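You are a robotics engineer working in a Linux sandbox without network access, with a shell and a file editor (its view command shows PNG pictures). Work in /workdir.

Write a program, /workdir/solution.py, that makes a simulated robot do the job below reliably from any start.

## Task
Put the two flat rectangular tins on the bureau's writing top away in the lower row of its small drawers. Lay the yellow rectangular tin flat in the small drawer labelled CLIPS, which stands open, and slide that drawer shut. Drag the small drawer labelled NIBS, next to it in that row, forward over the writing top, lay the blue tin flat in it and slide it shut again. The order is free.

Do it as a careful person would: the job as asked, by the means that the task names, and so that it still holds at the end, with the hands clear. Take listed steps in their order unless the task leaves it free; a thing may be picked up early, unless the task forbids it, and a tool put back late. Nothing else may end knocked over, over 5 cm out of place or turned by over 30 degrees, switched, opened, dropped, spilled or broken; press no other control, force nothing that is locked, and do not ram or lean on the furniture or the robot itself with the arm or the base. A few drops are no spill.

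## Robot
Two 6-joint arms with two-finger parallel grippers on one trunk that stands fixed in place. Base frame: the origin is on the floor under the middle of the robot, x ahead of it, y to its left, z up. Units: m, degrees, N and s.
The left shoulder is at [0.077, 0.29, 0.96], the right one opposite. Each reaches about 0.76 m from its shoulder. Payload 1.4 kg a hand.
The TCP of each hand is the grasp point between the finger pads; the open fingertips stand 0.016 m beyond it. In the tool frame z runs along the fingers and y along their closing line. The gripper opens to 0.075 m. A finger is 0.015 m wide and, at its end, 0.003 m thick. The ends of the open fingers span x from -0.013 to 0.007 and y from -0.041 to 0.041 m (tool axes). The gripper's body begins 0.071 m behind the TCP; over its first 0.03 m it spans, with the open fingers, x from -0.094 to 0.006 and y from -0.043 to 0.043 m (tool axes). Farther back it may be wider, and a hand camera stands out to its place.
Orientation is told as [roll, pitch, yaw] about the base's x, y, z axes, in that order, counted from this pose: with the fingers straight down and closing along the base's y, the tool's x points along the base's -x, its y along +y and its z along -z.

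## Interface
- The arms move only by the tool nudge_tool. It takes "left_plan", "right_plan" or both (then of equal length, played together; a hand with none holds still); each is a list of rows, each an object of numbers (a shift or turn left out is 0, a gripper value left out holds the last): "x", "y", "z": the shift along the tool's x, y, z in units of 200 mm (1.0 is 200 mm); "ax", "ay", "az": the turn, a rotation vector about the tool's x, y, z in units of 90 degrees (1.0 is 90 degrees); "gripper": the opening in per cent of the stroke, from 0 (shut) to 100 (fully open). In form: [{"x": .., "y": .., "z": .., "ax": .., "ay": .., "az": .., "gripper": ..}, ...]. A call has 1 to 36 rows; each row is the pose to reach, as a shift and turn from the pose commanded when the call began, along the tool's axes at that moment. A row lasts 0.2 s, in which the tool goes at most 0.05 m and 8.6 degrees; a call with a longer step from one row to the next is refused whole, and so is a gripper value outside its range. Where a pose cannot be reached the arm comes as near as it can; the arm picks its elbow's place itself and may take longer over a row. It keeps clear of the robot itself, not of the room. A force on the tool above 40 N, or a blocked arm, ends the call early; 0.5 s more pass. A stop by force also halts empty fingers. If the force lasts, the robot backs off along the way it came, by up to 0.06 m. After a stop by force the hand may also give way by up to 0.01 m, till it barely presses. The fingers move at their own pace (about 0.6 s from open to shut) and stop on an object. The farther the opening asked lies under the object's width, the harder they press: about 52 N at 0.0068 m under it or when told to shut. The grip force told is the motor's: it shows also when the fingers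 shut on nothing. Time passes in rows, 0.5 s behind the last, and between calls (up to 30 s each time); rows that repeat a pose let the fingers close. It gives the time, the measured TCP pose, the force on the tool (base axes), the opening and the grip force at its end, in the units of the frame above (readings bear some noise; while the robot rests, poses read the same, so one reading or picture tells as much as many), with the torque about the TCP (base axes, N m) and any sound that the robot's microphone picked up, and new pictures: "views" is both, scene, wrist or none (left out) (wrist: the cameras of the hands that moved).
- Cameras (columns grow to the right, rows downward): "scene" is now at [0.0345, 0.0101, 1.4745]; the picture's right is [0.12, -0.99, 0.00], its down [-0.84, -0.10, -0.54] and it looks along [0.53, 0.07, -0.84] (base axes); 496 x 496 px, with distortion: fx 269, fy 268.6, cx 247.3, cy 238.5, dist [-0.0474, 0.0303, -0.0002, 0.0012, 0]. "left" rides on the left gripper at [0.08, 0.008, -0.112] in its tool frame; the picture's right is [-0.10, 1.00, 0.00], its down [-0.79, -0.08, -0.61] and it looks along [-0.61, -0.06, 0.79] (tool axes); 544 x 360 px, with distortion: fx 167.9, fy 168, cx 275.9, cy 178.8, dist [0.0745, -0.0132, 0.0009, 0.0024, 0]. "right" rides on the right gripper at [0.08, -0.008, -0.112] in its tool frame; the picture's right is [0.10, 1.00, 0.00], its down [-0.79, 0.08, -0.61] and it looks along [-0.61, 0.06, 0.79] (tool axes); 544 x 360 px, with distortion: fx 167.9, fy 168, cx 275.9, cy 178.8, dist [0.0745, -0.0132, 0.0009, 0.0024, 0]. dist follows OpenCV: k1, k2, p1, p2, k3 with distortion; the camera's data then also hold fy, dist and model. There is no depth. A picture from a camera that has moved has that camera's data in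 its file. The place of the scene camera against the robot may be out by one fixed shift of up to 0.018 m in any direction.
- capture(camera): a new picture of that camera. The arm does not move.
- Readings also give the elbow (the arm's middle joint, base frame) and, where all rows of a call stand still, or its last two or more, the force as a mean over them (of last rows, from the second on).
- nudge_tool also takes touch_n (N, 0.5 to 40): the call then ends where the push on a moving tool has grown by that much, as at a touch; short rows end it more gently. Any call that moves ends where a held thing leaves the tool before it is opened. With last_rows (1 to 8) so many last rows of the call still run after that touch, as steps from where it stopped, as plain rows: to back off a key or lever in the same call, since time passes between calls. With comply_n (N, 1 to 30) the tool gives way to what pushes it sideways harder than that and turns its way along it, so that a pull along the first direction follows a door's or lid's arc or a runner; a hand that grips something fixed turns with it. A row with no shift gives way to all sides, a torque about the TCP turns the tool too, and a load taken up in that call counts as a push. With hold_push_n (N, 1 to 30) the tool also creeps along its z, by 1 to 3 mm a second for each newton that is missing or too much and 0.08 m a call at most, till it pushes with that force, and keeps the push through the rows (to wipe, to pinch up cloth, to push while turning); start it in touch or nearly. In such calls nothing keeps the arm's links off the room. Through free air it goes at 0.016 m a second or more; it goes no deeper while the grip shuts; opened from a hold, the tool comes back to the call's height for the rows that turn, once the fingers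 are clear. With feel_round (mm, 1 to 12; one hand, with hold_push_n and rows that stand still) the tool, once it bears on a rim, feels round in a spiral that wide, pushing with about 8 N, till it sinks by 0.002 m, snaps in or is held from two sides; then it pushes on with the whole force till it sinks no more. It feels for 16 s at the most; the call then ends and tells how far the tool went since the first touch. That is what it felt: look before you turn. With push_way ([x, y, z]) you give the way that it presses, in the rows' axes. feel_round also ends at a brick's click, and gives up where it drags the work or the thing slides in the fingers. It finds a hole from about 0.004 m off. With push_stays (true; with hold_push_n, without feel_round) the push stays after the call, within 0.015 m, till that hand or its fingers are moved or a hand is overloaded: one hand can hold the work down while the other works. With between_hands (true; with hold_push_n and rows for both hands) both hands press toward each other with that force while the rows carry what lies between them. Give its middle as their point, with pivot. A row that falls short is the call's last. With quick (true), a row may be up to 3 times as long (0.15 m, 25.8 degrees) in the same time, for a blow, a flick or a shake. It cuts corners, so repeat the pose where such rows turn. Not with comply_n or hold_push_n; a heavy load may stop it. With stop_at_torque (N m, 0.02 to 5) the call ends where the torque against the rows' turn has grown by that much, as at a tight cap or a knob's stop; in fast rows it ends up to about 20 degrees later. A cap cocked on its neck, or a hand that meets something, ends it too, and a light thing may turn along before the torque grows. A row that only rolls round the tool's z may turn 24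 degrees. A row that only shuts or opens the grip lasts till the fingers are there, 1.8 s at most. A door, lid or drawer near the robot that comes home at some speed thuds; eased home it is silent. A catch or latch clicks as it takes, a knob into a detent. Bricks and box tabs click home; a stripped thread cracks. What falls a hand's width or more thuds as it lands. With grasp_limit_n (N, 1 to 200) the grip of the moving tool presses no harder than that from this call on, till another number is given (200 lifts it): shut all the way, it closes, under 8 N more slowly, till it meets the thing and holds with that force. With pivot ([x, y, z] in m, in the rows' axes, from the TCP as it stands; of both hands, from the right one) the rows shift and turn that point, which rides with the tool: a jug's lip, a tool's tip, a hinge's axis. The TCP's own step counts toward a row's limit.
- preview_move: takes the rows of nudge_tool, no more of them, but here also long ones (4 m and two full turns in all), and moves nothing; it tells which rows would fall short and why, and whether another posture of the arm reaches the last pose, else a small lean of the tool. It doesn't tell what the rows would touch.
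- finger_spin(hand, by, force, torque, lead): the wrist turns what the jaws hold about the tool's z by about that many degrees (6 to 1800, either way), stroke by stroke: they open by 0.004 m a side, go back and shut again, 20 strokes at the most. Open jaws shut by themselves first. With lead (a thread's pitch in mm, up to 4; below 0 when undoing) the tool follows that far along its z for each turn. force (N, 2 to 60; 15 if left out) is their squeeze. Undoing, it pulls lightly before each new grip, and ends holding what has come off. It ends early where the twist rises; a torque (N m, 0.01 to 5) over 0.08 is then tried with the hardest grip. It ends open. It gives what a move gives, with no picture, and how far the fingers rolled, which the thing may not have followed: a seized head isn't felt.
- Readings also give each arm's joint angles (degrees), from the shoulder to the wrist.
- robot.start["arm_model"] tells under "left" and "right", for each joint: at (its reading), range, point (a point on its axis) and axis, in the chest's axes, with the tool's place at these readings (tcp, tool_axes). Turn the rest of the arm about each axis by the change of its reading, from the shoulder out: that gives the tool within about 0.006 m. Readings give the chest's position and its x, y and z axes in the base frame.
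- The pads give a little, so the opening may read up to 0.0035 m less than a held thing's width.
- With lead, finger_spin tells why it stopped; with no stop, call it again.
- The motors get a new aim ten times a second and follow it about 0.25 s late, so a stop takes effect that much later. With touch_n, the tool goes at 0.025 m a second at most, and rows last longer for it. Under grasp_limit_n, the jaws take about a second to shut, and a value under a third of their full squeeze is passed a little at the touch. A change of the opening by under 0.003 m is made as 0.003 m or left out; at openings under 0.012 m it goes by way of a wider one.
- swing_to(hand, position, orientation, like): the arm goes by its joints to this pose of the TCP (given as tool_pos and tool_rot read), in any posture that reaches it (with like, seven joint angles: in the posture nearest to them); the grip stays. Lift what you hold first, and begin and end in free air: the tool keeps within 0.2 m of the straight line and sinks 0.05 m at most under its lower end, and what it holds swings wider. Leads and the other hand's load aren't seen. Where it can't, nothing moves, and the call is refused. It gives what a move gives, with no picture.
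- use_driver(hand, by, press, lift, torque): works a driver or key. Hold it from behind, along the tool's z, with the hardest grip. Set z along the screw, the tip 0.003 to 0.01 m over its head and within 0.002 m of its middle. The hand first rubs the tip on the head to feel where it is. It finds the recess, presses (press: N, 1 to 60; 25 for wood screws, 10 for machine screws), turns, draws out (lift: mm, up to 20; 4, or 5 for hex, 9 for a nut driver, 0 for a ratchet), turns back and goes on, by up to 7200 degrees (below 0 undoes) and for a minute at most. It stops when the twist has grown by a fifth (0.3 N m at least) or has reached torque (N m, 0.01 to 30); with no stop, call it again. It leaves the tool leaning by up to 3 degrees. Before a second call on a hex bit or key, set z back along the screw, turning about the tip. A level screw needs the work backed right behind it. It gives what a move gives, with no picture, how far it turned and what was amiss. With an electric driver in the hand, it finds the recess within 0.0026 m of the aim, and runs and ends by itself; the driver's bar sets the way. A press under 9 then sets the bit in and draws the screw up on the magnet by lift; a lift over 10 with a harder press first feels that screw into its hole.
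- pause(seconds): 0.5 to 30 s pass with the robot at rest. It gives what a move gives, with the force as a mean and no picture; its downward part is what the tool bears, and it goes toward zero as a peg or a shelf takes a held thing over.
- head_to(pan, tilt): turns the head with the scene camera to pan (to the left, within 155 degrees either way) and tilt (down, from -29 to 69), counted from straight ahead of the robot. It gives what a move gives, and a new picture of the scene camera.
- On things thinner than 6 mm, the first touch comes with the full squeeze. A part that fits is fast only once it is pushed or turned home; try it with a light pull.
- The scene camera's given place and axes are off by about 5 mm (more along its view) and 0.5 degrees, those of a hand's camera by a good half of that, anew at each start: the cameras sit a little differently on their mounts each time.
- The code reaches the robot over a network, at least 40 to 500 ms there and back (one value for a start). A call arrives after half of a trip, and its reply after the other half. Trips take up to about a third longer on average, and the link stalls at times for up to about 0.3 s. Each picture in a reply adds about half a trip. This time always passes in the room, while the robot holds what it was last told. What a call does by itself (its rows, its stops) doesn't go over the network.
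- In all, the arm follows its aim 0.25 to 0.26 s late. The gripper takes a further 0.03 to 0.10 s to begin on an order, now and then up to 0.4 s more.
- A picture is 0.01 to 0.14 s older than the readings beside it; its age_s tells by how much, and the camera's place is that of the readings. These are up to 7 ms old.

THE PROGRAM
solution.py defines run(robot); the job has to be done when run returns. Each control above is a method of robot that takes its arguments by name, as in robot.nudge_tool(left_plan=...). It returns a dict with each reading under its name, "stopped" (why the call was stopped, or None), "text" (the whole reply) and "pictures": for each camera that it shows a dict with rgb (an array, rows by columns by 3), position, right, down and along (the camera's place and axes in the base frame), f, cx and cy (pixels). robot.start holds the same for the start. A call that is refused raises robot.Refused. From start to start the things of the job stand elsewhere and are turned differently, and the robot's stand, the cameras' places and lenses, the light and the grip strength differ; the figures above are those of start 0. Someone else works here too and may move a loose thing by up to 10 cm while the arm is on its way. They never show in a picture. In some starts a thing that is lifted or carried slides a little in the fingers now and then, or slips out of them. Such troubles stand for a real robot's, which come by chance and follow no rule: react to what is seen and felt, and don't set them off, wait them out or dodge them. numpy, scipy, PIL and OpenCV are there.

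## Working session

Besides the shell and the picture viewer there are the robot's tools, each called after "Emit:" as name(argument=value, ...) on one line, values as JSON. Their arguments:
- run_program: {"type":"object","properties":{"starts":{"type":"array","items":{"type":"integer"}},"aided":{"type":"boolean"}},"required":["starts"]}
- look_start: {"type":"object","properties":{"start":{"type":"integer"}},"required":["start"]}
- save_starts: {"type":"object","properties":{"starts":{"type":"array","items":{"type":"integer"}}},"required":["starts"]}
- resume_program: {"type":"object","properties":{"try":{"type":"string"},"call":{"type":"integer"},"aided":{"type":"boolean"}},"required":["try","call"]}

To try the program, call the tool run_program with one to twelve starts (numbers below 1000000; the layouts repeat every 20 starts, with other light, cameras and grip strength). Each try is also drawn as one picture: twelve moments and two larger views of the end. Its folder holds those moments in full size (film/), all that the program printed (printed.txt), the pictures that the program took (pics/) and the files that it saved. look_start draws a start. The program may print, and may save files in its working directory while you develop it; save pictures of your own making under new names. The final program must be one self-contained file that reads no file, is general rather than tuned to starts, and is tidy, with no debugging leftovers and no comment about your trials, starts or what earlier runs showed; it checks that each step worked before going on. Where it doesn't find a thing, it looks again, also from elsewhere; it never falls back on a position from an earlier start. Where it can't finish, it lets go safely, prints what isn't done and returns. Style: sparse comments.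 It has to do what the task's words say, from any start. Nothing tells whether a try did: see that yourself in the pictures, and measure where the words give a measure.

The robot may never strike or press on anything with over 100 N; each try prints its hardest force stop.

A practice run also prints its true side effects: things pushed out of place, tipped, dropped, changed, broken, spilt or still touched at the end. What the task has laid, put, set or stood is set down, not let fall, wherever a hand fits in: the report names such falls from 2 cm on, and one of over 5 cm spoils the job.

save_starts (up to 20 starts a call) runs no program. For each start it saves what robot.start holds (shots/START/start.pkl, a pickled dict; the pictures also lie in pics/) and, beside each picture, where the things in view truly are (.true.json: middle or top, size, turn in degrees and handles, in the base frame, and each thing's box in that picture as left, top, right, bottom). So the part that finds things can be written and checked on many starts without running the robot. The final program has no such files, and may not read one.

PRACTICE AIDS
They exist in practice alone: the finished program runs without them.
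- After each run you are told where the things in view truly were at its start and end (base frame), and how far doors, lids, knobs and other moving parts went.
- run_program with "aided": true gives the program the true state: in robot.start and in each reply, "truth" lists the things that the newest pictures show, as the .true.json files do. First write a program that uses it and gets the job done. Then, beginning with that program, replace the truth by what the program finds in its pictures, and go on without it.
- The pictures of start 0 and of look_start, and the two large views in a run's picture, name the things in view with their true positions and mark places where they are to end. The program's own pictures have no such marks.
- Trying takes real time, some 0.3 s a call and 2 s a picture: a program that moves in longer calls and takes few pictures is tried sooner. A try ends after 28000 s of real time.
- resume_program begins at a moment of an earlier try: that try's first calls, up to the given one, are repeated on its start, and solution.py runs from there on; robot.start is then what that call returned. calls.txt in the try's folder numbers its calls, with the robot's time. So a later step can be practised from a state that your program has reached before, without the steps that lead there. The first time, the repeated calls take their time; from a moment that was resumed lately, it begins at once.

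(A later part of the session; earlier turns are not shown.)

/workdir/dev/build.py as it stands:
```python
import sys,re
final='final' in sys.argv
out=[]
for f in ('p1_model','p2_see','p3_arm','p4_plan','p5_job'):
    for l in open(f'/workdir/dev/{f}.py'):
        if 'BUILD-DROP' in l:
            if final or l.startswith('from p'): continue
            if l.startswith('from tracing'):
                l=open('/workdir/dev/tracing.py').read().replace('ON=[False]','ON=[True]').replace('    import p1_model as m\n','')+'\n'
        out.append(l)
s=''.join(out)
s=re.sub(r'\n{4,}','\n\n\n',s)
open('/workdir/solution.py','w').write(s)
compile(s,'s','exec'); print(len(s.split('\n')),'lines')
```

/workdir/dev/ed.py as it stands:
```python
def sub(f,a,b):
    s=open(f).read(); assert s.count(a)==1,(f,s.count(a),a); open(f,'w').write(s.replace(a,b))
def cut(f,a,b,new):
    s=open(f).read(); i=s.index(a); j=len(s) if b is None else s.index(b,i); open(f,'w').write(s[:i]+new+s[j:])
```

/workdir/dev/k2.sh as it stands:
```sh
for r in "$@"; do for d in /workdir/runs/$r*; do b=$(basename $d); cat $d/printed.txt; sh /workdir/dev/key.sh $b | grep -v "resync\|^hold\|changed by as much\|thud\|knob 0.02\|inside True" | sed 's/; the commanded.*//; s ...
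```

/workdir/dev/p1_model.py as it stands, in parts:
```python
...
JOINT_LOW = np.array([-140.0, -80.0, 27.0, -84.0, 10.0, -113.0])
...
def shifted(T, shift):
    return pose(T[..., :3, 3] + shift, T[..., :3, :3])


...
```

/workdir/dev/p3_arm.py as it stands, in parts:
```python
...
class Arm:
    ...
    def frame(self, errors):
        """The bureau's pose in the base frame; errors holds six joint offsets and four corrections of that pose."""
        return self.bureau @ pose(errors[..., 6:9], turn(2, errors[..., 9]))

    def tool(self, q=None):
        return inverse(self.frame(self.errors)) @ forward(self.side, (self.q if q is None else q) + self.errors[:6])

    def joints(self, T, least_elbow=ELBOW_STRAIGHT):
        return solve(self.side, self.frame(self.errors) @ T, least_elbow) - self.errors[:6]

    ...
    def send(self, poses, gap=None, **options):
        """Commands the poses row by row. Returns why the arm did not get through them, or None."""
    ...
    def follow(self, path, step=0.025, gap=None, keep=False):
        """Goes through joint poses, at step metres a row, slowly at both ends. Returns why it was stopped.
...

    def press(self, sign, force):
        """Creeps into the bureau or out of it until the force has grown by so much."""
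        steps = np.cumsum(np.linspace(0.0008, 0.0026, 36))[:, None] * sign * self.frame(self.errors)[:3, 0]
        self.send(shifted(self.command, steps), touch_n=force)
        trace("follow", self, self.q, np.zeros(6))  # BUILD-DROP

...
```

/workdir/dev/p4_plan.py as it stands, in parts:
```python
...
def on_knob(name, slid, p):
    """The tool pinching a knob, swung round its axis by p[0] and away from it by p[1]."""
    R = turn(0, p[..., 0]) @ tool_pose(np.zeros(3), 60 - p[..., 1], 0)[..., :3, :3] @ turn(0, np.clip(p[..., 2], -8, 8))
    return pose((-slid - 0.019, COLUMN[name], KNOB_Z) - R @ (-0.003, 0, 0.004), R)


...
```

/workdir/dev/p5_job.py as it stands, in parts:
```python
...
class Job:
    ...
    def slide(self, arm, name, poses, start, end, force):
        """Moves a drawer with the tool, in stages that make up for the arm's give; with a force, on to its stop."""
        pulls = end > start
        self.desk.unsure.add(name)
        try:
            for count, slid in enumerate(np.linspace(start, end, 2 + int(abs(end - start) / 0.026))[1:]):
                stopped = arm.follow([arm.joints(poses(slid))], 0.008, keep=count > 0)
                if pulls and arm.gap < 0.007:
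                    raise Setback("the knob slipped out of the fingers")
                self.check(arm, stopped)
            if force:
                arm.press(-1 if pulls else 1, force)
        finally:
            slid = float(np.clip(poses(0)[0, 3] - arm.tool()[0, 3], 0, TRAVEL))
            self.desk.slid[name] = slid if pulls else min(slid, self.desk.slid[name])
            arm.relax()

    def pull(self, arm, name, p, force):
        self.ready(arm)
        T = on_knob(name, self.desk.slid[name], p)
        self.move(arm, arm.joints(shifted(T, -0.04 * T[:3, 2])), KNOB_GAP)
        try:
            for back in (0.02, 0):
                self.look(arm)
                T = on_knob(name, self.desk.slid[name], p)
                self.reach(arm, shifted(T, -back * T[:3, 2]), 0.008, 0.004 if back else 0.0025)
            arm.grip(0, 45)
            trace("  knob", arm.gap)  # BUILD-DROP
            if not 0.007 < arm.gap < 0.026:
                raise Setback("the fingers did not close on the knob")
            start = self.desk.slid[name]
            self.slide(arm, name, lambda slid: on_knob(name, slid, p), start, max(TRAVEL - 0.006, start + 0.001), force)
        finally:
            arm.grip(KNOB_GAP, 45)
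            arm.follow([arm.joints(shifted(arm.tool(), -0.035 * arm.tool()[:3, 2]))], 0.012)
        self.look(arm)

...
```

```bash
cd /workdir && ls; sh dev/k2.sh 022; cat dev/key.sh; cat dev/tr.sh
```

```text
dev
m0.png
m1.png
pics
runs
shots
solution.py
start0
tab.py
v.png
== 022_start30|direct yellow 13.9 left 0, 25.0, 0.013 False|laying [-41.6 165.9 838.6] 22.2|release [0.8 -1.8 -0.3] [-46.5 164. 823. ]|direct blue 26.4 right 0, 30.0, 0.013 True|staged 29.0 left 0, 25.0, -0.007 [-230., 115.], 15|direct blue 29.0 right 0, 35.0, 0.013 False|staged 29.0 left 0, 15.0, -0.007 [-230., 115.], 15|direct blue 26.4 right 0, 30.0, 0.013 False|laying [-44.2 -18.9 843.3] 28.7|laying [-49.6 -17.5 844. ] 22.5|release [-0.6 1.4 -2. ] [-50.2 -14.4 821.4]| inside False|
== 022_start41|direct yellow 1.1 right 0, 40.0, 0.013 False|laying [-37.4 146.3 814.2] 1.1|release [-0.3 -0.7 -0.6] [-46.6 145.6 801.6]|direct blue 1.1 right 0, 40.0, 0.013 True|staged 1.1 right 0, 5.0, -0.007 [-200., -85.], -45|direct blue 1.1 right 0, 40.0, 0.013 False|laying [-37.4 4.8 815.3] 1.1|release [-1.9 -0.6 -0.4] [-48. 4.3 801.8]|
== 022_start50|direct yellow 13.5 left 0, 30.0, 0.013 False|laying [-26.6 158.7 829. ] 11.4|release [-0.5 -0.8 2.4] [-31.6 157.8 814.8]|direct blue 18.3 right 0, 40.0, 0.013 True|staged 18.3 left 0, 25.0, -0.007 [-215., 115.], 0|direct blue 18.3 right 0, 40.0, 0.013 False|SETBACK the tin lies elsewhere now|direct blue inf None None False|staged 18.3 left 0, 10.0, -0.007 [-230., 165.], 15|direct blue 18.3 right 0, 40.0, 0.013 False|laying [-46.1 -20.1 843.3] 30.8|release [0.5 0.4 1.1] [-48.3 -19.7 832.9]| inside False|
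== 022_start52|direct yellow 35.6 left 0, 35.0, 0.013 False|staged 33.1 left 0, 30.0, -0.007 [-230., 165.], -60|laying [-46.6 174.8 857.1] 41.9|release [-0.9 0.5 1. ] [-51.6 174.9 844. ]|direct blue 11.0 right 0, 30.0, 0.013 True|staged 11.0 right 0, 15.0, -0.015 [-230., 115.], 45|direct blue 11.0 right 0, 30.0, 0.013 False|laying [-27. -8.4 828. ] 11.9|release [2.4 0.1 1.8] [-29.1 -8.3 814.7]| inside False|
== 022_start53|direct yellow 23.3 left 0, 25.0, 0.013 False|laying [-41.6 167.2 838.2] 19.5|release [-0.4 -0.1 -0.6] [-49.2 167.1 819.8]|direct blue 31.3 right 0, 40.0, 0.013 True|staged 30.2 right 0, 35.0, -0.007 [-215., 115.], 45|direct blue 30.2 right 0, 35.0, 0.013 False|staged 30.2 right 0, 30.0, -0.007 [-215., 115.], 45|direct blue 30.2 right 0, 35.0, 0.013 False|staged 22.7 right 0, 30.0, -0.007 [-245., -35.], 90|direct blue 22.7 right 0, 10.0, 0.013 False|laying [-42. -15.1 843. ] 23.0|release [-0.7 -0.5 -0.9] [-46.3 -15.4 823.2]| inside False|
== 022_start59|direct yellow inf None None False|staged inf None None False|direct yellow inf None None True|staged 15.9 right 1, 35.0, -0.005 [-170., -35.], -15|SETBACK the tin lies elsewhere now|direct yellow inf None None True|staged 15.9 right 1, 35.0, -0.005 [-230., -35.], -30|direct yellow 15.9 right 2, 10.0, 0.013 False| STOP row 9 right hand: the force on the tool passed its limit at 40 N the readings are from after the stop|direct yellow 15.9 right 2, 10.0, 0.013 False|laying [-44.2 153.3 835.3] 15.6|release [1. 2.5 5.8] [-50.4 158.4 822.5]|direct blue 1.1 right 0, 40.0, 0.013 False|laying [-35.3 6.8 812.4] 1.7|release [-0.8 -0.7 2.5] [-43.6 6. 805.1]|
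== 022_start60|direct yellow inf None None False|staged 22.9 left 0, 45.0, -0.007 [-230., 190.], 0|direct yellow 22.9 left 0, 15.0, 0.013 False|laying [-39.3 168.7 843.2] 23.8|release [-1. 0.2 -0.8] [-46. 168.9 824.1]|direct blue 28.5 right 0, 35.0, 0.002999999999999999 True|staged 13.2 right 0, 20.0, -0.015 [-230., 115.], 30|direct blue 13.2 right 0, 30.0, 0.013 False|SETBACK the tin lies elsewhere now|direct blue 25.3 right 0, 40.0, 0.013 False|laying [-43.4 -16.8 843.9] 30.8|release [-1.9 -0.9 0.1] [-51.2 -17.5 831.9]| inside False|
== 022_start61|direct yellow 1.1 right 0, 40.0, 0.013 False|laying [-37.4 145.2 815.5] 1.1|release [-0.9 0.2 0.9] [-48.1 145.5 803. ]|direct blue 1.1 right 0, 40.0, 0.013 True|staged 1.1 right 0, 5.0, -0.007 [-200., -85.], -45|direct blue 1.1 right 0, 40.0, 0.013 False|laying [-37.4 1.1 813.7] 1.1|release [-0.9 -0.3 -1. ] [-47.1 0.8 801.1]|
for r in "$@"; do echo "== $r"; sh /workdir/dev/tr.sh $r | grep "^direct\|^staged\|SETBACK\|FAILURE\|STOP\|TEXT\|^release\|inside\|^hold\|detour\|^laying\|knob\|moving\|resync" | cut -c1-170; done
cut -c1-220 /workdir/runs/$1/trace.txt | grep -v "found\|    fit" | sed 's/np.float64//g; s/array//g; s/ \+/ /g; s/ q \[[^]]*\] dq \[[^]]*\] [-+0]*//; s/ gap .*//; s/\[ /[/g; s/moves tip by //; s/000000000000[0-9]*//g'
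```

```bash
cd /workdir; sh dev/tr.sh 022_start59 | sed -n 1,200p | cut -c1-200 | grep -n "" | sed -n 60,175p
```

```text
60: r t79 at [-234.1 -44.7 811.7] err [0.1 -2.4 -3.5] F [4.1, 0.1, -2.2]
61: held [-1.5 0.8 3.1 -2.7] 0.8 0.89 0.94
62: fix 44/49 [0.6 1.2 0.8]
63: look 10 at [-233.5 -43.5 812.5]
64: r t81 at [-233.4 -42.7 791.8] err [0.8 -0.4 0.7] F [-0.4, -0.1, 1.4]
65: r t85 at [-248.6 -66.3 829.2] err [-0.3 0.2 -1.9] F [3.8, 1.2, -1.9]
66: fix 49/50 [-0. -0. -0.]
67: look 11 at [-248.6 -66.3 829.2]
68: spot yellow (([-228.4, -30. ]), (-28.3))
69:hold [(([26.9, 7.5, -2.3]), 6.9, 'right')]
70:direct yellow 15.9 right (2, (10.0), (0.013)) False
71: r t92 at [-106.7 137.9 829.5] err [-1. 0.5 2.6] F [-5.1, -0.9, -0.4]
72: fix 65/69 [-2. -0.5 -0.7]
73: look 12 at [-108.7 137.3 828.8]
74: r t94 at [-89.6 144.1 818.8] err [0.3 0.5 2.3] F [-8.3, 0.6, 0.6]
75: fix 48/51 [-0.5 -0.4 -0.1]
76: NIBS -0.1
77: look 13 at [-90.1 143.7 818.7]
78: r t97 at [-74. 150.7 809.5] err [0. 0.9 3.5] F [-7.0, 0.1, 1.5]
79: r t98 at [-73.1 151. 803.7] err [0.9 1.2 -2.2] F [-1.7, 0.3, 0.9]
80: r t99 at [-73.6 148.1 801.4] err [0.4 -1.7 -4.6] F [-4.4, -0.5, 0.3]
81: r t101 at [-73.5 152.2 810.5] err [0.5 2.4 4.5] F [-7.6, -0.1, 0.9]
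82: knob 0.0211
83: r t104 at [-78.6 149.9 808.6] err [14.1 0.1 2.6] F [0.7, -4.5, 0.4]
84: r t107 at [-98.7 150.2 808.3] err [12.6 0.3 2.3] F [-6.5, -7.9, -0.2]
85: r t110 at [-123.2 151.5 808.1] err [6.8 1.7 2.2] F [7.7, -4.5, -0.4]
86: STOP stopped in row 2 (right hand): the force on the tool changed by as much as was asked; the commanded pose now lies on the row's line, as far along as t
87: resync
88: synced [-0.1 -0.7 -0. ]
89: r t111 at [-118.9 151.2 808.9] err [0. 0. 0.] F [1.3, -0.1, -0.2]
90: r t116 at [-148.4 142.3 823.4] err [-1.3 1.3 -2. ] F [9.0, 2.2, -2.0]
91: fix 54/59 [1.3 -0.2 -1. ]
92: look 14 at [-147.1 142.1 822.4]
93: r t119 at [-143.9 112.9 958. ] err [0.5 1.1 -3.1] F [7.1, 1.5, 0.8]
94: fix 68/72 [-0.3 -0.1 -0.2]
95: CLIPS 91.3
96: NIBS 0.3
97: look 15 at [-144.2 112.9 957.8]
98:hold [(([26.7, 8.9, -3.5]), 6.7, 'right')]
99:direct yellow 15.9 right (2, (10.0), (0.013)) False
100: r t123 at [-147. 138.4 830.5] err [-0.7 2.1 3.1] F [-8.2, -1.8, 0.7]
101: fix 65/69 [3.1 -0.1 0.8]
102: look 16 at [-143.9 138.2 831.3]
103: r t125 at [-130.3 144.8 820.5] err [0.5 1.9 3.8] F [0.6, 0.7, 1.2]
104: r t127 at [-130.8 144.1 818.5] err [0.1 1.2 1.8] F [-3.5, 0.1, 0.7]
105: fix 57/62 [-2.8 0. 0.3]
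106: look 17 at [-133.6 144.2 818.8]
107: r t129 at [-115.5 150.6 810.3] err [-0.2 0.9 4.2] F [-5.2, 0.1, 0.4]
108: r t130 at [-115. 152.9 809.7] err [0.4 3.2 3.6] F [0.6, 1.2, 1.1]
109: r t132 at [-114.9 149.1 803.5] err [0.4 -0.6 -2.5] F [-8.8, -1.0, 2.3]
110: r t133 at [-115.3 148.6 804. ] err [0. -1.1 -2.1] F [-8.8, -2.0, 0.1]
111: knob 0.0215
112: r t136 at [-119.4 150.7 805. ] err [10.6 1. -1. ] F [-9.2, -5.2, -0.1]
113: r t144 at [-145.3 159.1 805.9] err [0. 0. 0.] F [-2.0, -13.3, -3.8]
114: STOP stopped in row 9 (right hand): the force on the tool passed its limit at 40 N (the readings are from after the stop); the commanded pose is now the me
115: resync
116: synced [-3.6 -1.6 -6. ]
117: r t149 at [-161.7 130. 791.2] err [8.7 -16.7 -25.6] F [-9.3, -1.8, -1.1]
118: fix 46/75 [-0.2 1.8 1.9]
119: look 18 at [-162. 131.8 793.1]
120: r t153 at [-143.9 115.7 967.3] err [0.5 3.8 6.3] F [7.8, 1.0, 2.5]
121: fix 69/71 [-0.7 -1.5 -3.1]
122: CLIPS 111.1
123: NIBS 0.5
124: look 19 at [-144.2 110.5 956.9]
125:direct yellow 15.9 right (2, (10.0), (0.013)) False
126: r t161 at [-237.7 -26.8 831.8] err [-0.5 -1.5 -1.2] F [2.9, 0.4, -1.0]
127: look 20 at [-237.7 -26.8 831.8]
128: spot yellow (([-230.8, -33.9]), (-30.5))
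129: r t163 at [-243.3 -26.3 814.1] err [-0.4 0.8 3.1] F [1.5, -0.3, 1.1]
130: look 21 at [-243.3 -26.3 814.1]
131: spot yellow (([-230.7, -34. ]), (-32.6))
132: r t166 at [-245. -26.2 794.1] err [0.5 -0.8 1.1] F [-3.0, -0.8, 1.1]
133: look 22 at [-245. -26.2 794.1]
134: spot yellow (([-230.2, -33.6]), (-31.7))
135: gripped 0.0433
136: r t170 at [-245. -26.8 811. ] err [0.2 -1. -3.9] F [0.3, 0.0, -1.9]
137: held [-3.8 0.4 8.1 -0.2] 0.91 0.87 0.94
138: look 23 at [-245. -26.8 811. ]
139:laying [-44.2 153.3 835.3] 15.6
140: r t180 at [-57.6 141.6 930.5] err [-1.5 1.3 1.4] F [-2.5, -0.1, 0.0]
141: held [-2.8 -0.1 4.1 1.4] 0.91 0.92 0.94
142: fix 42/45 [-0.5 -1.1 -1.1]
143: look 24 at [-58.1 140.6 929.4]
144: r t184 at [-60.9 149.9 886. ] err [-0.8 -0.9 -1.3] F [-0.8, -0.5, 0.4]
145: held [1.5 -0. 0.9 -4.9] 0.13 0.91 0.93
146: fix 55/56 [3.4 -0.1 1.1]
147: CLIPS 111.1
148: look 25 at [-57.6 149.8 887.1]
149: r t188 at [-42.7 155.9 841.3] err [1.5 2.6 6. ] F [-12.7, 0.7, 0.1]
150: r t190 at [-43.2 155.8 841.1] err [1. 2.5 5.8] F [-8.3, 0.2, 1.3]
151:release [1. 2.5 5.8] [-50.4 158.4 822.5]
152: r t196 at [-56. 139.9 927. ] err [0.1 -0.4 -2.1] F [3.7, -0.1, -0.6]
153: r t201 at [-140.1 85.5 934. ] err [-0.2 0.5 -2.1] F [6.4, 0.6, 0.1]
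154: fix 31/48 [-0.6 -0.5 -0.4]
155: look 26 at [-140.7 85. 933.6]
156: inside True
157:hold [(([-0. , 0. , 14.1, 23.6, -68.1]), 16.4, 'right')]
158: r t205 at [-149.9 110.2 848. ] err [-0.2 0.4 -0.4] F [-12.7, -3.9, 1.6]
159: fix 37/44 [5.3 -2.4 -2.2]
160: look 27 at [-144.6 107.8 845.8]
161: r t208 at [-123.4 108.4 844.8] err [0.5 -1.4 -3.7] F [8.2, 3.3, -1.2]
162: r t211 at [-118. 110.8 845.2] err [-19.9 1. -3.3] F [6.8, 7.7, -2.1]
163: r t214 at [-76.1 111.3 845.4] err [-3.8 1.5 -3. ] F [3.1, 6.7, -2.6]
164: r t216 at [-48.5 110.6 845.7] err [-2. 0.8 -2.7] F [-0.5, 5.6, -2.5]
165: r t218 at [-19.5 110.3 845.7] err [1.1 0.4 -2.7] F [7.2, 6.3, -3.4]
166: STOP stopped in row 4 (right hand): the force on the tool changed by as much as was asked; the commanded pose now lies on the row's line, as far along as t
167: resync
168: synced [0.2 0.8 -0.6]
169: r t220 at [-21.7 110.7 842.4] err [0. 0. 0.] F [-1.7, -0.3, -0.4]
170: r t224 at [-56.8 110.2 850.5] err [-0.1 0.4 2. ] F [-6.5, -0.8, 1.7]
171: fix 37/38 [-5.4 3.8 3.4]
172: CLIPS 13.1
173: look 28 at [-62.2 114. 853.8]
174:hold [(([-0.1, 0. , 17.8, 24.5, -66.8]), 17.1, 'right')]
175: r t227 at [-52.1 92.8 846. ] err [-0.1 -0.2 -1.6] F [4.2, 1.8, -2.6]
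```

```bash
cd /workdir; grep -n "" runs/022_start59/trace.txt | grep -v "found\|    fit" | awk -F: '$1>0' | grep -n -A8 -B3 "knob 0.0215" | cut -c1-420; grep -n "14[0-9]\.\| 13[0-9]\." runs/022_start59/calls.txt | cut -c1-200 | head -20; sed -n 1,80p dev/p1_model.py
```

```text
108-129:  r t130 at [-115.   152.9  809.7] err [0.4 3.2 3.6] q [  4.  68.  49.  30. 140.  93.] dq [-0.  -0.2 -0.  -0.9  0.2 -0. ] 000000 F [0.6, 1.2, 1.1] gap 0.0422
109-130:  r t132 at [-114.9  149.1  803.5] err [ 0.4 -0.6 -2.5] q [  4.  69.  49.  32. 139.  93.] dq [-0.1  0.3 -0.2  0.3 -0.4 -0. ] 000000 F [-8.8, -1.0, 2.3] gap 0.0422
110-131:  r t133 at [-115.3  148.6  804. ] err [ 0.  -1.1 -2.1] q [  4.  69.  49.  32. 139.  93.] dq [-0.1  0.2 -0.2  0.5 -0.4 -0.1] 000000 F [-8.8, -2.0, 0.1] gap 0.0422
111:132:  knob 0.0215
112-133:  r t136 at [-119.4  150.7  805. ] err [10.6  1.  -1. ] q [  4.  70.  48.  33. 140.  94.] dq [-1.  -0.1  0.9 -1.9  0.1 -1.5] ++-+++ F [-9.2, -5.2, -0.1] gap 0.0215
113-134:  r t144 at [-145.3  159.1  805.9] err [0. 0. 0.] q [  8.  79.  29.  47. 145. 104.] dq [0. 0. 0. 0. 0. 0.] 000000 F [-2.0, -13.3, -3.8] gap 0.0211
114-135:  STOP stopped in row 9 (right hand): the force on the tool passed its limit at 40 N (the readings are from after the stop); the commanded pose is now the me
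115-136:  resync
116-137:  synced [-3.6 -1.6 -6. ]
117-138:  r t149 at [-161.7  130.   791.2] err [  8.7 -16.7 -25.6] q [ 10.  81.  27.  58. 148. 111.] dq [-0.1  0.2  5.3 -0.3  1.9  1.2] ++-+++ F [-9.3, -1.8, -1.1] gap 0.0422
118-139:  fix 46/75 moves tip by [-0.2  1.8  1.9]
119-140:  look 18 at [-162.   131.8  793.1]
--
206-235:  NIBS 0.9
207-236:  look 33 at [-40.8  -8.3 815.9]
208-237:  r t262 at [-24.7   0.3 807.1] err [0.2 0.4 1.2] q [ -7.  38. 123. -32. 135.  82.] dq [ 0.1 -0.1 -0.2  0.3  0.3 -0. ] -+---- F [-3.1, 1.6, 2.7] gap 0.0414
209:238:  knob 0.0215
210-239:  r t265 at [-39.3   0.5 806.4] err [6.6 0.6 0.4] q [ -5.  37. 123. -30. 137.  84.] dq [-0.9  0.1 -0.2 -0.6 -0.5 -1.2] +-0+++ F [1.3, -4.8, -3.3] gap 0.0215
211-240:  r t268 at [-64.8   0.4 806.3] err [2.2 0.5 0.3] q [ -1.  37. 122. -26. 140.  89.] dq [-0.1  0.3 -0.3 -0.1  0.6  0.1] +--+++ F [3.2, -5.3, -4.4] gap 0.0215
212-241:  r t270 at [-87.2  -0.1 806.4] err [ 0.7 -0.   0.4] q [  2.  37. 121. -22. 142.  93.] dq [ 0.   0.1  0.2 -0.5  0.4  0.3] +--+++ F [4.2, -4.4, -4.4] gap 0.0215
213-242:  r t272 at [-108.7   -0.2  806.2] err [ 0.3 -0.1  0.3] q [  5.  37. 120. -17. 143.  98.] dq [-0.1 -0.2  0.4 -0.6 -0.3  0.2] ++-+++ F [2.4, -4.7, 0.4] gap 0.0215
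214-243:  r t275 at [-131.4   -0.7  806.4] err [-1.4 -0.6  0.4] q [  9.  37. 118. -10. 144. 104.] dq [-0.1 -0.6  0.4  0.3 -1.   0.7] ++-+++ F [4.9, -6.4, -0.8] gap 0.0215
215-244:  STOP stopped in row 2 (right hand): the force on the tool changed by as much as was asked; the commanded pose now lies on the row's line, as far along as t
216-245:  resync
217-246:  synced [ 0.  -0.5 -0.1]
66:66 130.4 s nudge_tool
67:67 131.8 s nudge_tool
68:68 133.1 s nudge_tool
69:69 134.2 s nudge_tool
70:70 136.1 s nudge_tool
71:71 143.9 s nudge_tool
72:72 145.5 s nudge_tool
73:73 146.4 s nudge_tool
74:74 148.8 s nudge_tool
75:75 149.6 s swing_to
76:76 149.7 s capture
"""Puts the yellow tin away in the CLIPS drawer and the blue tin in the NIBS drawer of the bureau.

The bureau's frame has its origin on the floor under the middle of the shut NIBS front,
x into the bureau, y to the left, z up. Lengths are in metres, angles in degrees.
"""
from contextlib import suppress

import cv2
import numpy as np
from scipy.spatial.transform import Rotation

TOP = 0.775
TOP_X, TOP_Y = (-0.285, 0.0), (-0.395, 0.243)
DRAWER_OF = {"yellow": "CLIPS", "blue": "NIBS"}
COLUMN = {"CLIPS": 0.15, "NIBS": 0.0}
TRAVEL = 0.112
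FLOOR = 0.794
RIM = 0.8645
KNOB_Z = 0.806
LABEL_HALF = (0.0465, 0.0099)
LABEL_Z = (0.8397, 0.9247)
TIN_HALF = np.array([0.030, 0.022, 0.007])

FULL_GAP = 0.075
FINGERS_DOWN = np.diag([-1.0, 1.0, -1.0])
UPPER_ARM, FOREARM, WRIST, ELBOW_STRAIGHT = 0.264, 0.2522, 0.074, 13.76
WRIST_IN_TOOL = np.array([-0.044, 0.0, -0.1663])
JOINT_LOW = np.array([-140.0, -80.0, 27.0, -84.0, 10.0, -113.0])
JOINT_HIGH = np.array([140.0, 110.0, 168.0, 84.0, 170.0, 113.0])
SAG = np.array([0, -0.05, -0.15, 0, 0, 0])
PLAY = np.array([0.25, 0.15, 0.15, 0.45, 0.45, 0.35, 0, 0, 0, 0])
UP = np.array([0.0, 0.0, 1.0])
PARKED = np.array([0.0, -45, 140, 25, 90, 0])

FAR_END = (0.013, 0.005)
MOST_SINK = 0.038
HOVER = 0.04
RELEASE = 0.01
KNOB_GAP = 0.042


from tracing import trace  # BUILD-DROP
class Failure(Exception):
    """A step could not be done."""


class Setback(Failure):
    """A step went wrong in a way that a fresh look and another try may mend."""


# ---------------------------------------------------------------- geometry

def turn(axis, angle):
    a = np.radians(np.asarray(angle, float))
    i, j = [(1, 2), (2, 0), (0, 1)][axis]
    R = np.zeros(a.shape + (3, 3))
    R[..., axis, axis] = 1
    R[..., i, i] = R[..., j, j] = np.cos(a)
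    R[..., j, i] = np.sin(a)
    R[..., i, j] = -np.sin(a)
    return R


def pose(position, R):
    position = np.asarray(position, float)
    T = np.zeros(np.broadcast_shapes(position.shape[:-1], R.shape[:-2]) + (4, 4))
    T[..., :3, :3], T[..., :3, 3], T[..., 3, 3] = R, position, 1
    return T


def inverse(T):
    R = np.swapaxes(T[..., :3, :3], -1, -2)
    return pose(-(R @ T[..., :3, 3:])[..., 0], R)


def apply(T, points):
    return points @ np.swapaxes(T[..., :3, :3], -1, -2) + T[..., None, :3, 3]


def shifted(T, shift):
```

```bash
cd /workdir/dev && mkdir -p bak5 && cp p*.py bak5/ && python3 - <<'E'
from ed import *
sub('p3_arm.py','''    def press(self, sign, force):
        """Creeps into the bureau or out of it until the force has grown by so much."""
        steps = np.cumsum(np.linspace(0.0008, 0.0026, 36))[:, None] * sign * self.frame(self.errors)[:3, 0]
        self.send(shifted(self.command, steps), touch_n=force)
''','''    def press(self, length, force):
        """Creeps into the bureau, or out of it if length is below zero, until the force has grown by so much."""
        steps = np.cumsum(np.linspace(0.0008, 0.0026, 36))
        steps = np.copysign(steps[steps < abs(length)], length)
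        self.send(shifted(self.command, steps[:, None] * self.frame(self.errors)[:3, 0]), touch_n=force)
''')
sub('p5_job.py','arm.press(-1 if pulls else 1, force)','arm.press(-0.032 if pulls else 0.062, force)')
sub('p5_job.py','''            arm.follow([arm.joints(shifted(arm.tool(), -0.035 * arm.tool()[:3, 2]))], 0.012)
''','''            T = on_knob(name, self.desk.slid[name], p)
            arm.follow([arm.joints(shifted(T, -0.035 * T[:3, 2]), JOINT_LOW[2] + 2)], 0.012)
''')
E
python3 build.py; sed -n 80,250p p1_model.py
```

```text
1564 lines
def shifted(T, shift):
    return pose(T[..., :3, 3] + shift, T[..., :3, :3])


def nudged(T, change):
    """Shifted by the first three numbers and leaned forward by the fourth."""
    return pose(T[..., :3, 3] + change[..., :3], T[..., :3, :3] @ turn(1, -change[..., 3]))


def from_twist(v):
    return pose(v[..., :3], Rotation.from_rotvec(v[..., 3:], degrees=True).as_matrix())


def to_twist(T):
    return np.concatenate([T[..., :3, 3], Rotation.from_matrix(T[..., :3, :3]).as_rotvec(degrees=True)], -1)


def heading(T):
    return np.degrees(np.arctan2(T[..., 1, 0], T[..., 0, 0]))


def tool_pose(position, tilt, yaw, roll=0.0):
    """Fingers leaning from straight down toward the direction yaw."""
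    return pose(position, turn(2, yaw) @ turn(1, -np.asarray(tilt)) @ FINGERS_DOWN @ turn(2, roll))


def line(A, B, count):
    s = np.linspace(0, 1, count + 1)[1:, None]
    return A @ from_twist(to_twist(inverse(A) @ B) * s)


def travel(A, B):
    """The size of a move in metres; a turn of 5 degrees counts like 0.02 m."""
    twist = to_twist(inverse(A) @ B)
    return np.maximum(np.linalg.norm(twist[..., :3], axis=-1), 0.004 * np.linalg.norm(twist[..., 3:], axis=-1))


def resample(rows, at):
    first = np.minimum(at.astype(int), rows.shape[-2] - 2)
    return rows[..., first, :] + (rows[..., first + 1, :] - rows[..., first, :]) * (at - first)[:, None]


def grid(*axes):
    return [a.ravel() for a in np.meshgrid(*axes, indexing="ij")]


# ---------------------------------------------------------------- the arm's model

def shoulder(side):
    return np.array([0.06, 0.3 * side, 0.96])


def links(side, q):
    """The tool's pose, and the middles of the shoulder, elbow, wrist, roll joint and wrist motor."""
    j1, j2, j3, j4, j5, j6 = np.moveaxis(q, -1, 0)
    plane = turn(2, -side * j1)
    start = shoulder(side) + 0.02 * plane[..., 0]
    elbow = start + UPPER_ARM * (plane @ turn(1, j2))[..., 2]
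    wrist = elbow + FOREARM * (plane @ turn(1, j2 + j3 - ELBOW_STRAIGHT))[..., 2]
    last = plane @ turn(1, j2 + j3 + j4)
    centre = wrist + WRIST * last[..., 2]
    R = last @ turn(0, side * (90 - j5)) @ turn(2, -side * j6)
    joints = np.stack([start, elbow, wrist, centre, centre - 0.06 * last[..., 0]], -2)
    return pose(centre - R @ WRIST_IN_TOOL, R), joints


def forward(side, q):
    return links(side, q)[0]


def solve(side, T, least_elbow=ELBOW_STRAIGHT):
    """Joint angles with the elbow up; a pose that is too far away is drawn in toward the shoulder."""
    R = T[..., :3, :3]
    centre = T[..., :3, 3] + R @ WRIST_IN_TOOL - shoulder(side)
    azimuth = np.degrees(np.arctan2(centre[..., 1], centre[..., 0]))
    local = turn(2, -azimuth) @ R
    pitch = np.arctan2(local[..., 0, 2], local[..., 2, 2]) % (2 * np.pi)
    out = np.hypot(centre[..., 0], centre[..., 1]) - 0.02 - WRIST * np.sin(pitch)
    up = centre[..., 2] - WRIST * np.cos(pitch)
    bend = np.arccos(np.clip((out ** 2 + up ** 2 - UPPER_ARM ** 2 - FOREARM ** 2) / (2 * UPPER_ARM * FOREARM), -1, 1))
    bend = np.maximum(bend, np.radians(least_elbow - ELBOW_STRAIGHT))
    j2 = np.degrees(np.arctan2(out, up) - np.arctan2(FOREARM * np.sin(bend), UPPER_ARM + FOREARM * np.cos(bend)))
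    j3 = np.degrees(bend) + ELBOW_STRAIGHT
    rest = turn(1, -np.degrees(pitch)) @ local
    j5 = 90 + side * np.degrees(np.arcsin(np.clip(rest[..., 1, 2], -1, 1)))
    j6 = side * np.degrees(np.arctan2(rest[..., 0, 1], rest[..., 0, 0]))
    return np.stack([-side * azimuth, j2, j3, np.degrees(pitch) - j2 - j3, j5, j6], -1)


def joint_room(q):
    return np.minimum(q - JOINT_LOW, JOINT_HIGH - q).min(-1)


def finger_section(z):
    """The back edge's x and the thickness of a finger at the tool's z; its straight edge is at x = 0.007."""
    back = np.interp(-z, [-0.016, 0.007, 0.027, 0.04, 0.049, 0.055], [-0.006, -0.024, -0.043, -0.058, -0.077, -0.094])
    return back, np.interp(-z, [-0.013, 0.015, 0.045, 0.055], [0.0016, 0.0069, 0.0197, 0.023])


def finger_points(gap):
    z = np.array([0.016, 0.008, 0, -0.008, -0.017, -0.026, -0.034, -0.041, -0.048, -0.055, -0.063, -0.07])
    back, thick = finger_section(z)
    return np.vstack([np.c_[0.007 + (back - 0.007) * across, side * (gap / 2 + thick * outer), z]
                      for side in (1, -1) for across in (0, 0.5, 1) for outer in (0, 1)])


def hand_balls():
    """Middles and radii of balls in the tool's frame that outline the hand's body and its camera."""
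    balls = [(x, y, z, 0) for x, y, z in zip(*grid(np.linspace(0.006, -0.094, 6), np.linspace(-0.043, 0.043, 5), [-0.064]))]
    balls += [(x, y, -0.09, 0) for x, y in zip(*grid([0.006, -0.044, -0.094], [-0.043, 0.043]))]
    balls += [(-0.044, 0, z, 0.03) for z in (-0.115, -0.14, -0.165)] + [(-0.084, 0, -0.1, 0.013)]
    balls += [(x, 0, -0.117, 0.007) for x in np.arange(-0.005, 0.07, 0.013)]
    balls += [(0.085, y, -0.117, 0.017) for y in (-0.008, 0.008)]
    return np.array(balls)[:, :3], np.array(balls)[:, 3]


def arm_balls(joints):
    start, elbow, wrist, centre, motor = np.moveaxis(joints, -2, 0)
    places = [start + (elbow - start) * s for s in (0.35, 0.6, 0.8, 1)]
    places += [elbow + (wrist - elbow) * s for s in (0.25, 0.5, 0.75, 1)]
    places += [centre, motor, motor + (wrist - centre) * 0.45]
    return np.stack(places, -2), np.array([0.04, 0.04, 0.05, 0.055, 0.05, 0.04, 0.04, 0.045, 0.035, 0.042, 0.042])


def tin_points():
    x, y, z = grid(np.linspace(-1, 1, 7), np.linspace(-1, 1, 5), [-1, 1])
    return np.c_[x, y, z][(abs(x) == 1) | (abs(y) == 1)] * TIN_HALF


def box_distance(points, boxes):
    """Signed distance of each point from the nearest box (x0, x1, y0, y1, z0, z1), up to 0.12."""
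    x, y, z = (np.array(c, np.float32) for c in np.moveaxis(points, -1, 0))
    boxes = np.array(boxes, np.float32).reshape(-1, 6)
    low, high = np.array([(c.min(initial=9), c.max(initial=-9)) for c in (x, y, z)]).T
    best = np.full(x.shape, 0.12, np.float32)
    for x0, x1, y0, y1, z0, z1 in boxes[((boxes[:, ::2] < high + 0.12) & (boxes[:, 1::2] > low - 0.12)).all(1)]:
        a, b, c = np.maximum(x0 - x, x - x1), np.maximum(y0 - y, y - y1), np.maximum(z0 - z, z - z1)
        outside = np.sqrt(np.maximum(a, 0) ** 2 + np.maximum(b, 0) ** 2 + np.maximum(c, 0) ** 2)
        np.minimum(best, outside + np.minimum(np.maximum(a, np.maximum(b, c)), 0), out=best)
    return best


ROBOT_BOXES = [(-0.06, 0.16, -0.4, 0.4, 0.86, 0.9), (-0.075, 0.005, -0.04, 0.04, 0.0, 1.6),
               (0.01, 0.11, 0.25, 0.35, 0.9, 0.99), (0.01, 0.11, -0.35, -0.25, 0.9, 0.99)]
DESK_BOX = (TOP_X[0], 0.2, TOP_Y[0], TOP_Y[1], 0.0, TOP)


def knob_box(y, z, slid=0.0):
    return (-slid - 0.026, -slid, y - 0.011, y + 0.011, z - 0.011, z + 0.011)


def drawer_boxes(name, slid):
    """Front, two sides and knob."""
    y, x = COLUMN[name], -slid
    return [(x, x + 0.018, y - 0.073, y + 0.073, 0.783, RIM),
            (x, x + 0.15, y - 0.07, y - 0.062, 0.785, 0.85), (x, x + 0.15, y + 0.062, y + 0.07, 0.785, 0.85),
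            knob_box(y, KNOB_Z, slid)]


# The upper drawers, the other lower ones, the cupboard with its knobs, and the sideboard beside the bureau.
CABINET_BOXES = [(0, 0.2, -0.38, 0.23, RIM, 0.96), (0, 0.2, -0.38, -0.075, TOP, 0.87),
                 (-0.022, 0.2, -0.395, 0.243, 0.955, 1.8), (-0.054, 0, -0.13, -0.02, 1.04, 1.076),
                 (-0.26, 0.2, 0.35, 1.3, 0.0, 0.82), (0.0, 0.2, 0.35, 1.3, 0.8, 1.25), knob_box(-0.15, KNOB_Z)]
CABINET_BOXES += [knob_box(y, KNOB_Z + 0.085) for y in (0.15, 0, -0.15, -0.3)]
OTHER_THINGS_BOX = (TOP_X[0], 0, TOP_Y[0], -0.16, TOP, 0.81)
HAND_BALLS, TIN_POINTS = hand_balls(), tin_points()
TOP_PROBES = [np.c_[tuple(grid(np.linspace(*x, 6), np.linspace(*y, 6), [TOP + 0.01]))]
              for x, y in (((-0.26, -0.14), (-0.08, 0.22)), ((-0.27, -0.01), (-0.2, 0.23)))]
```

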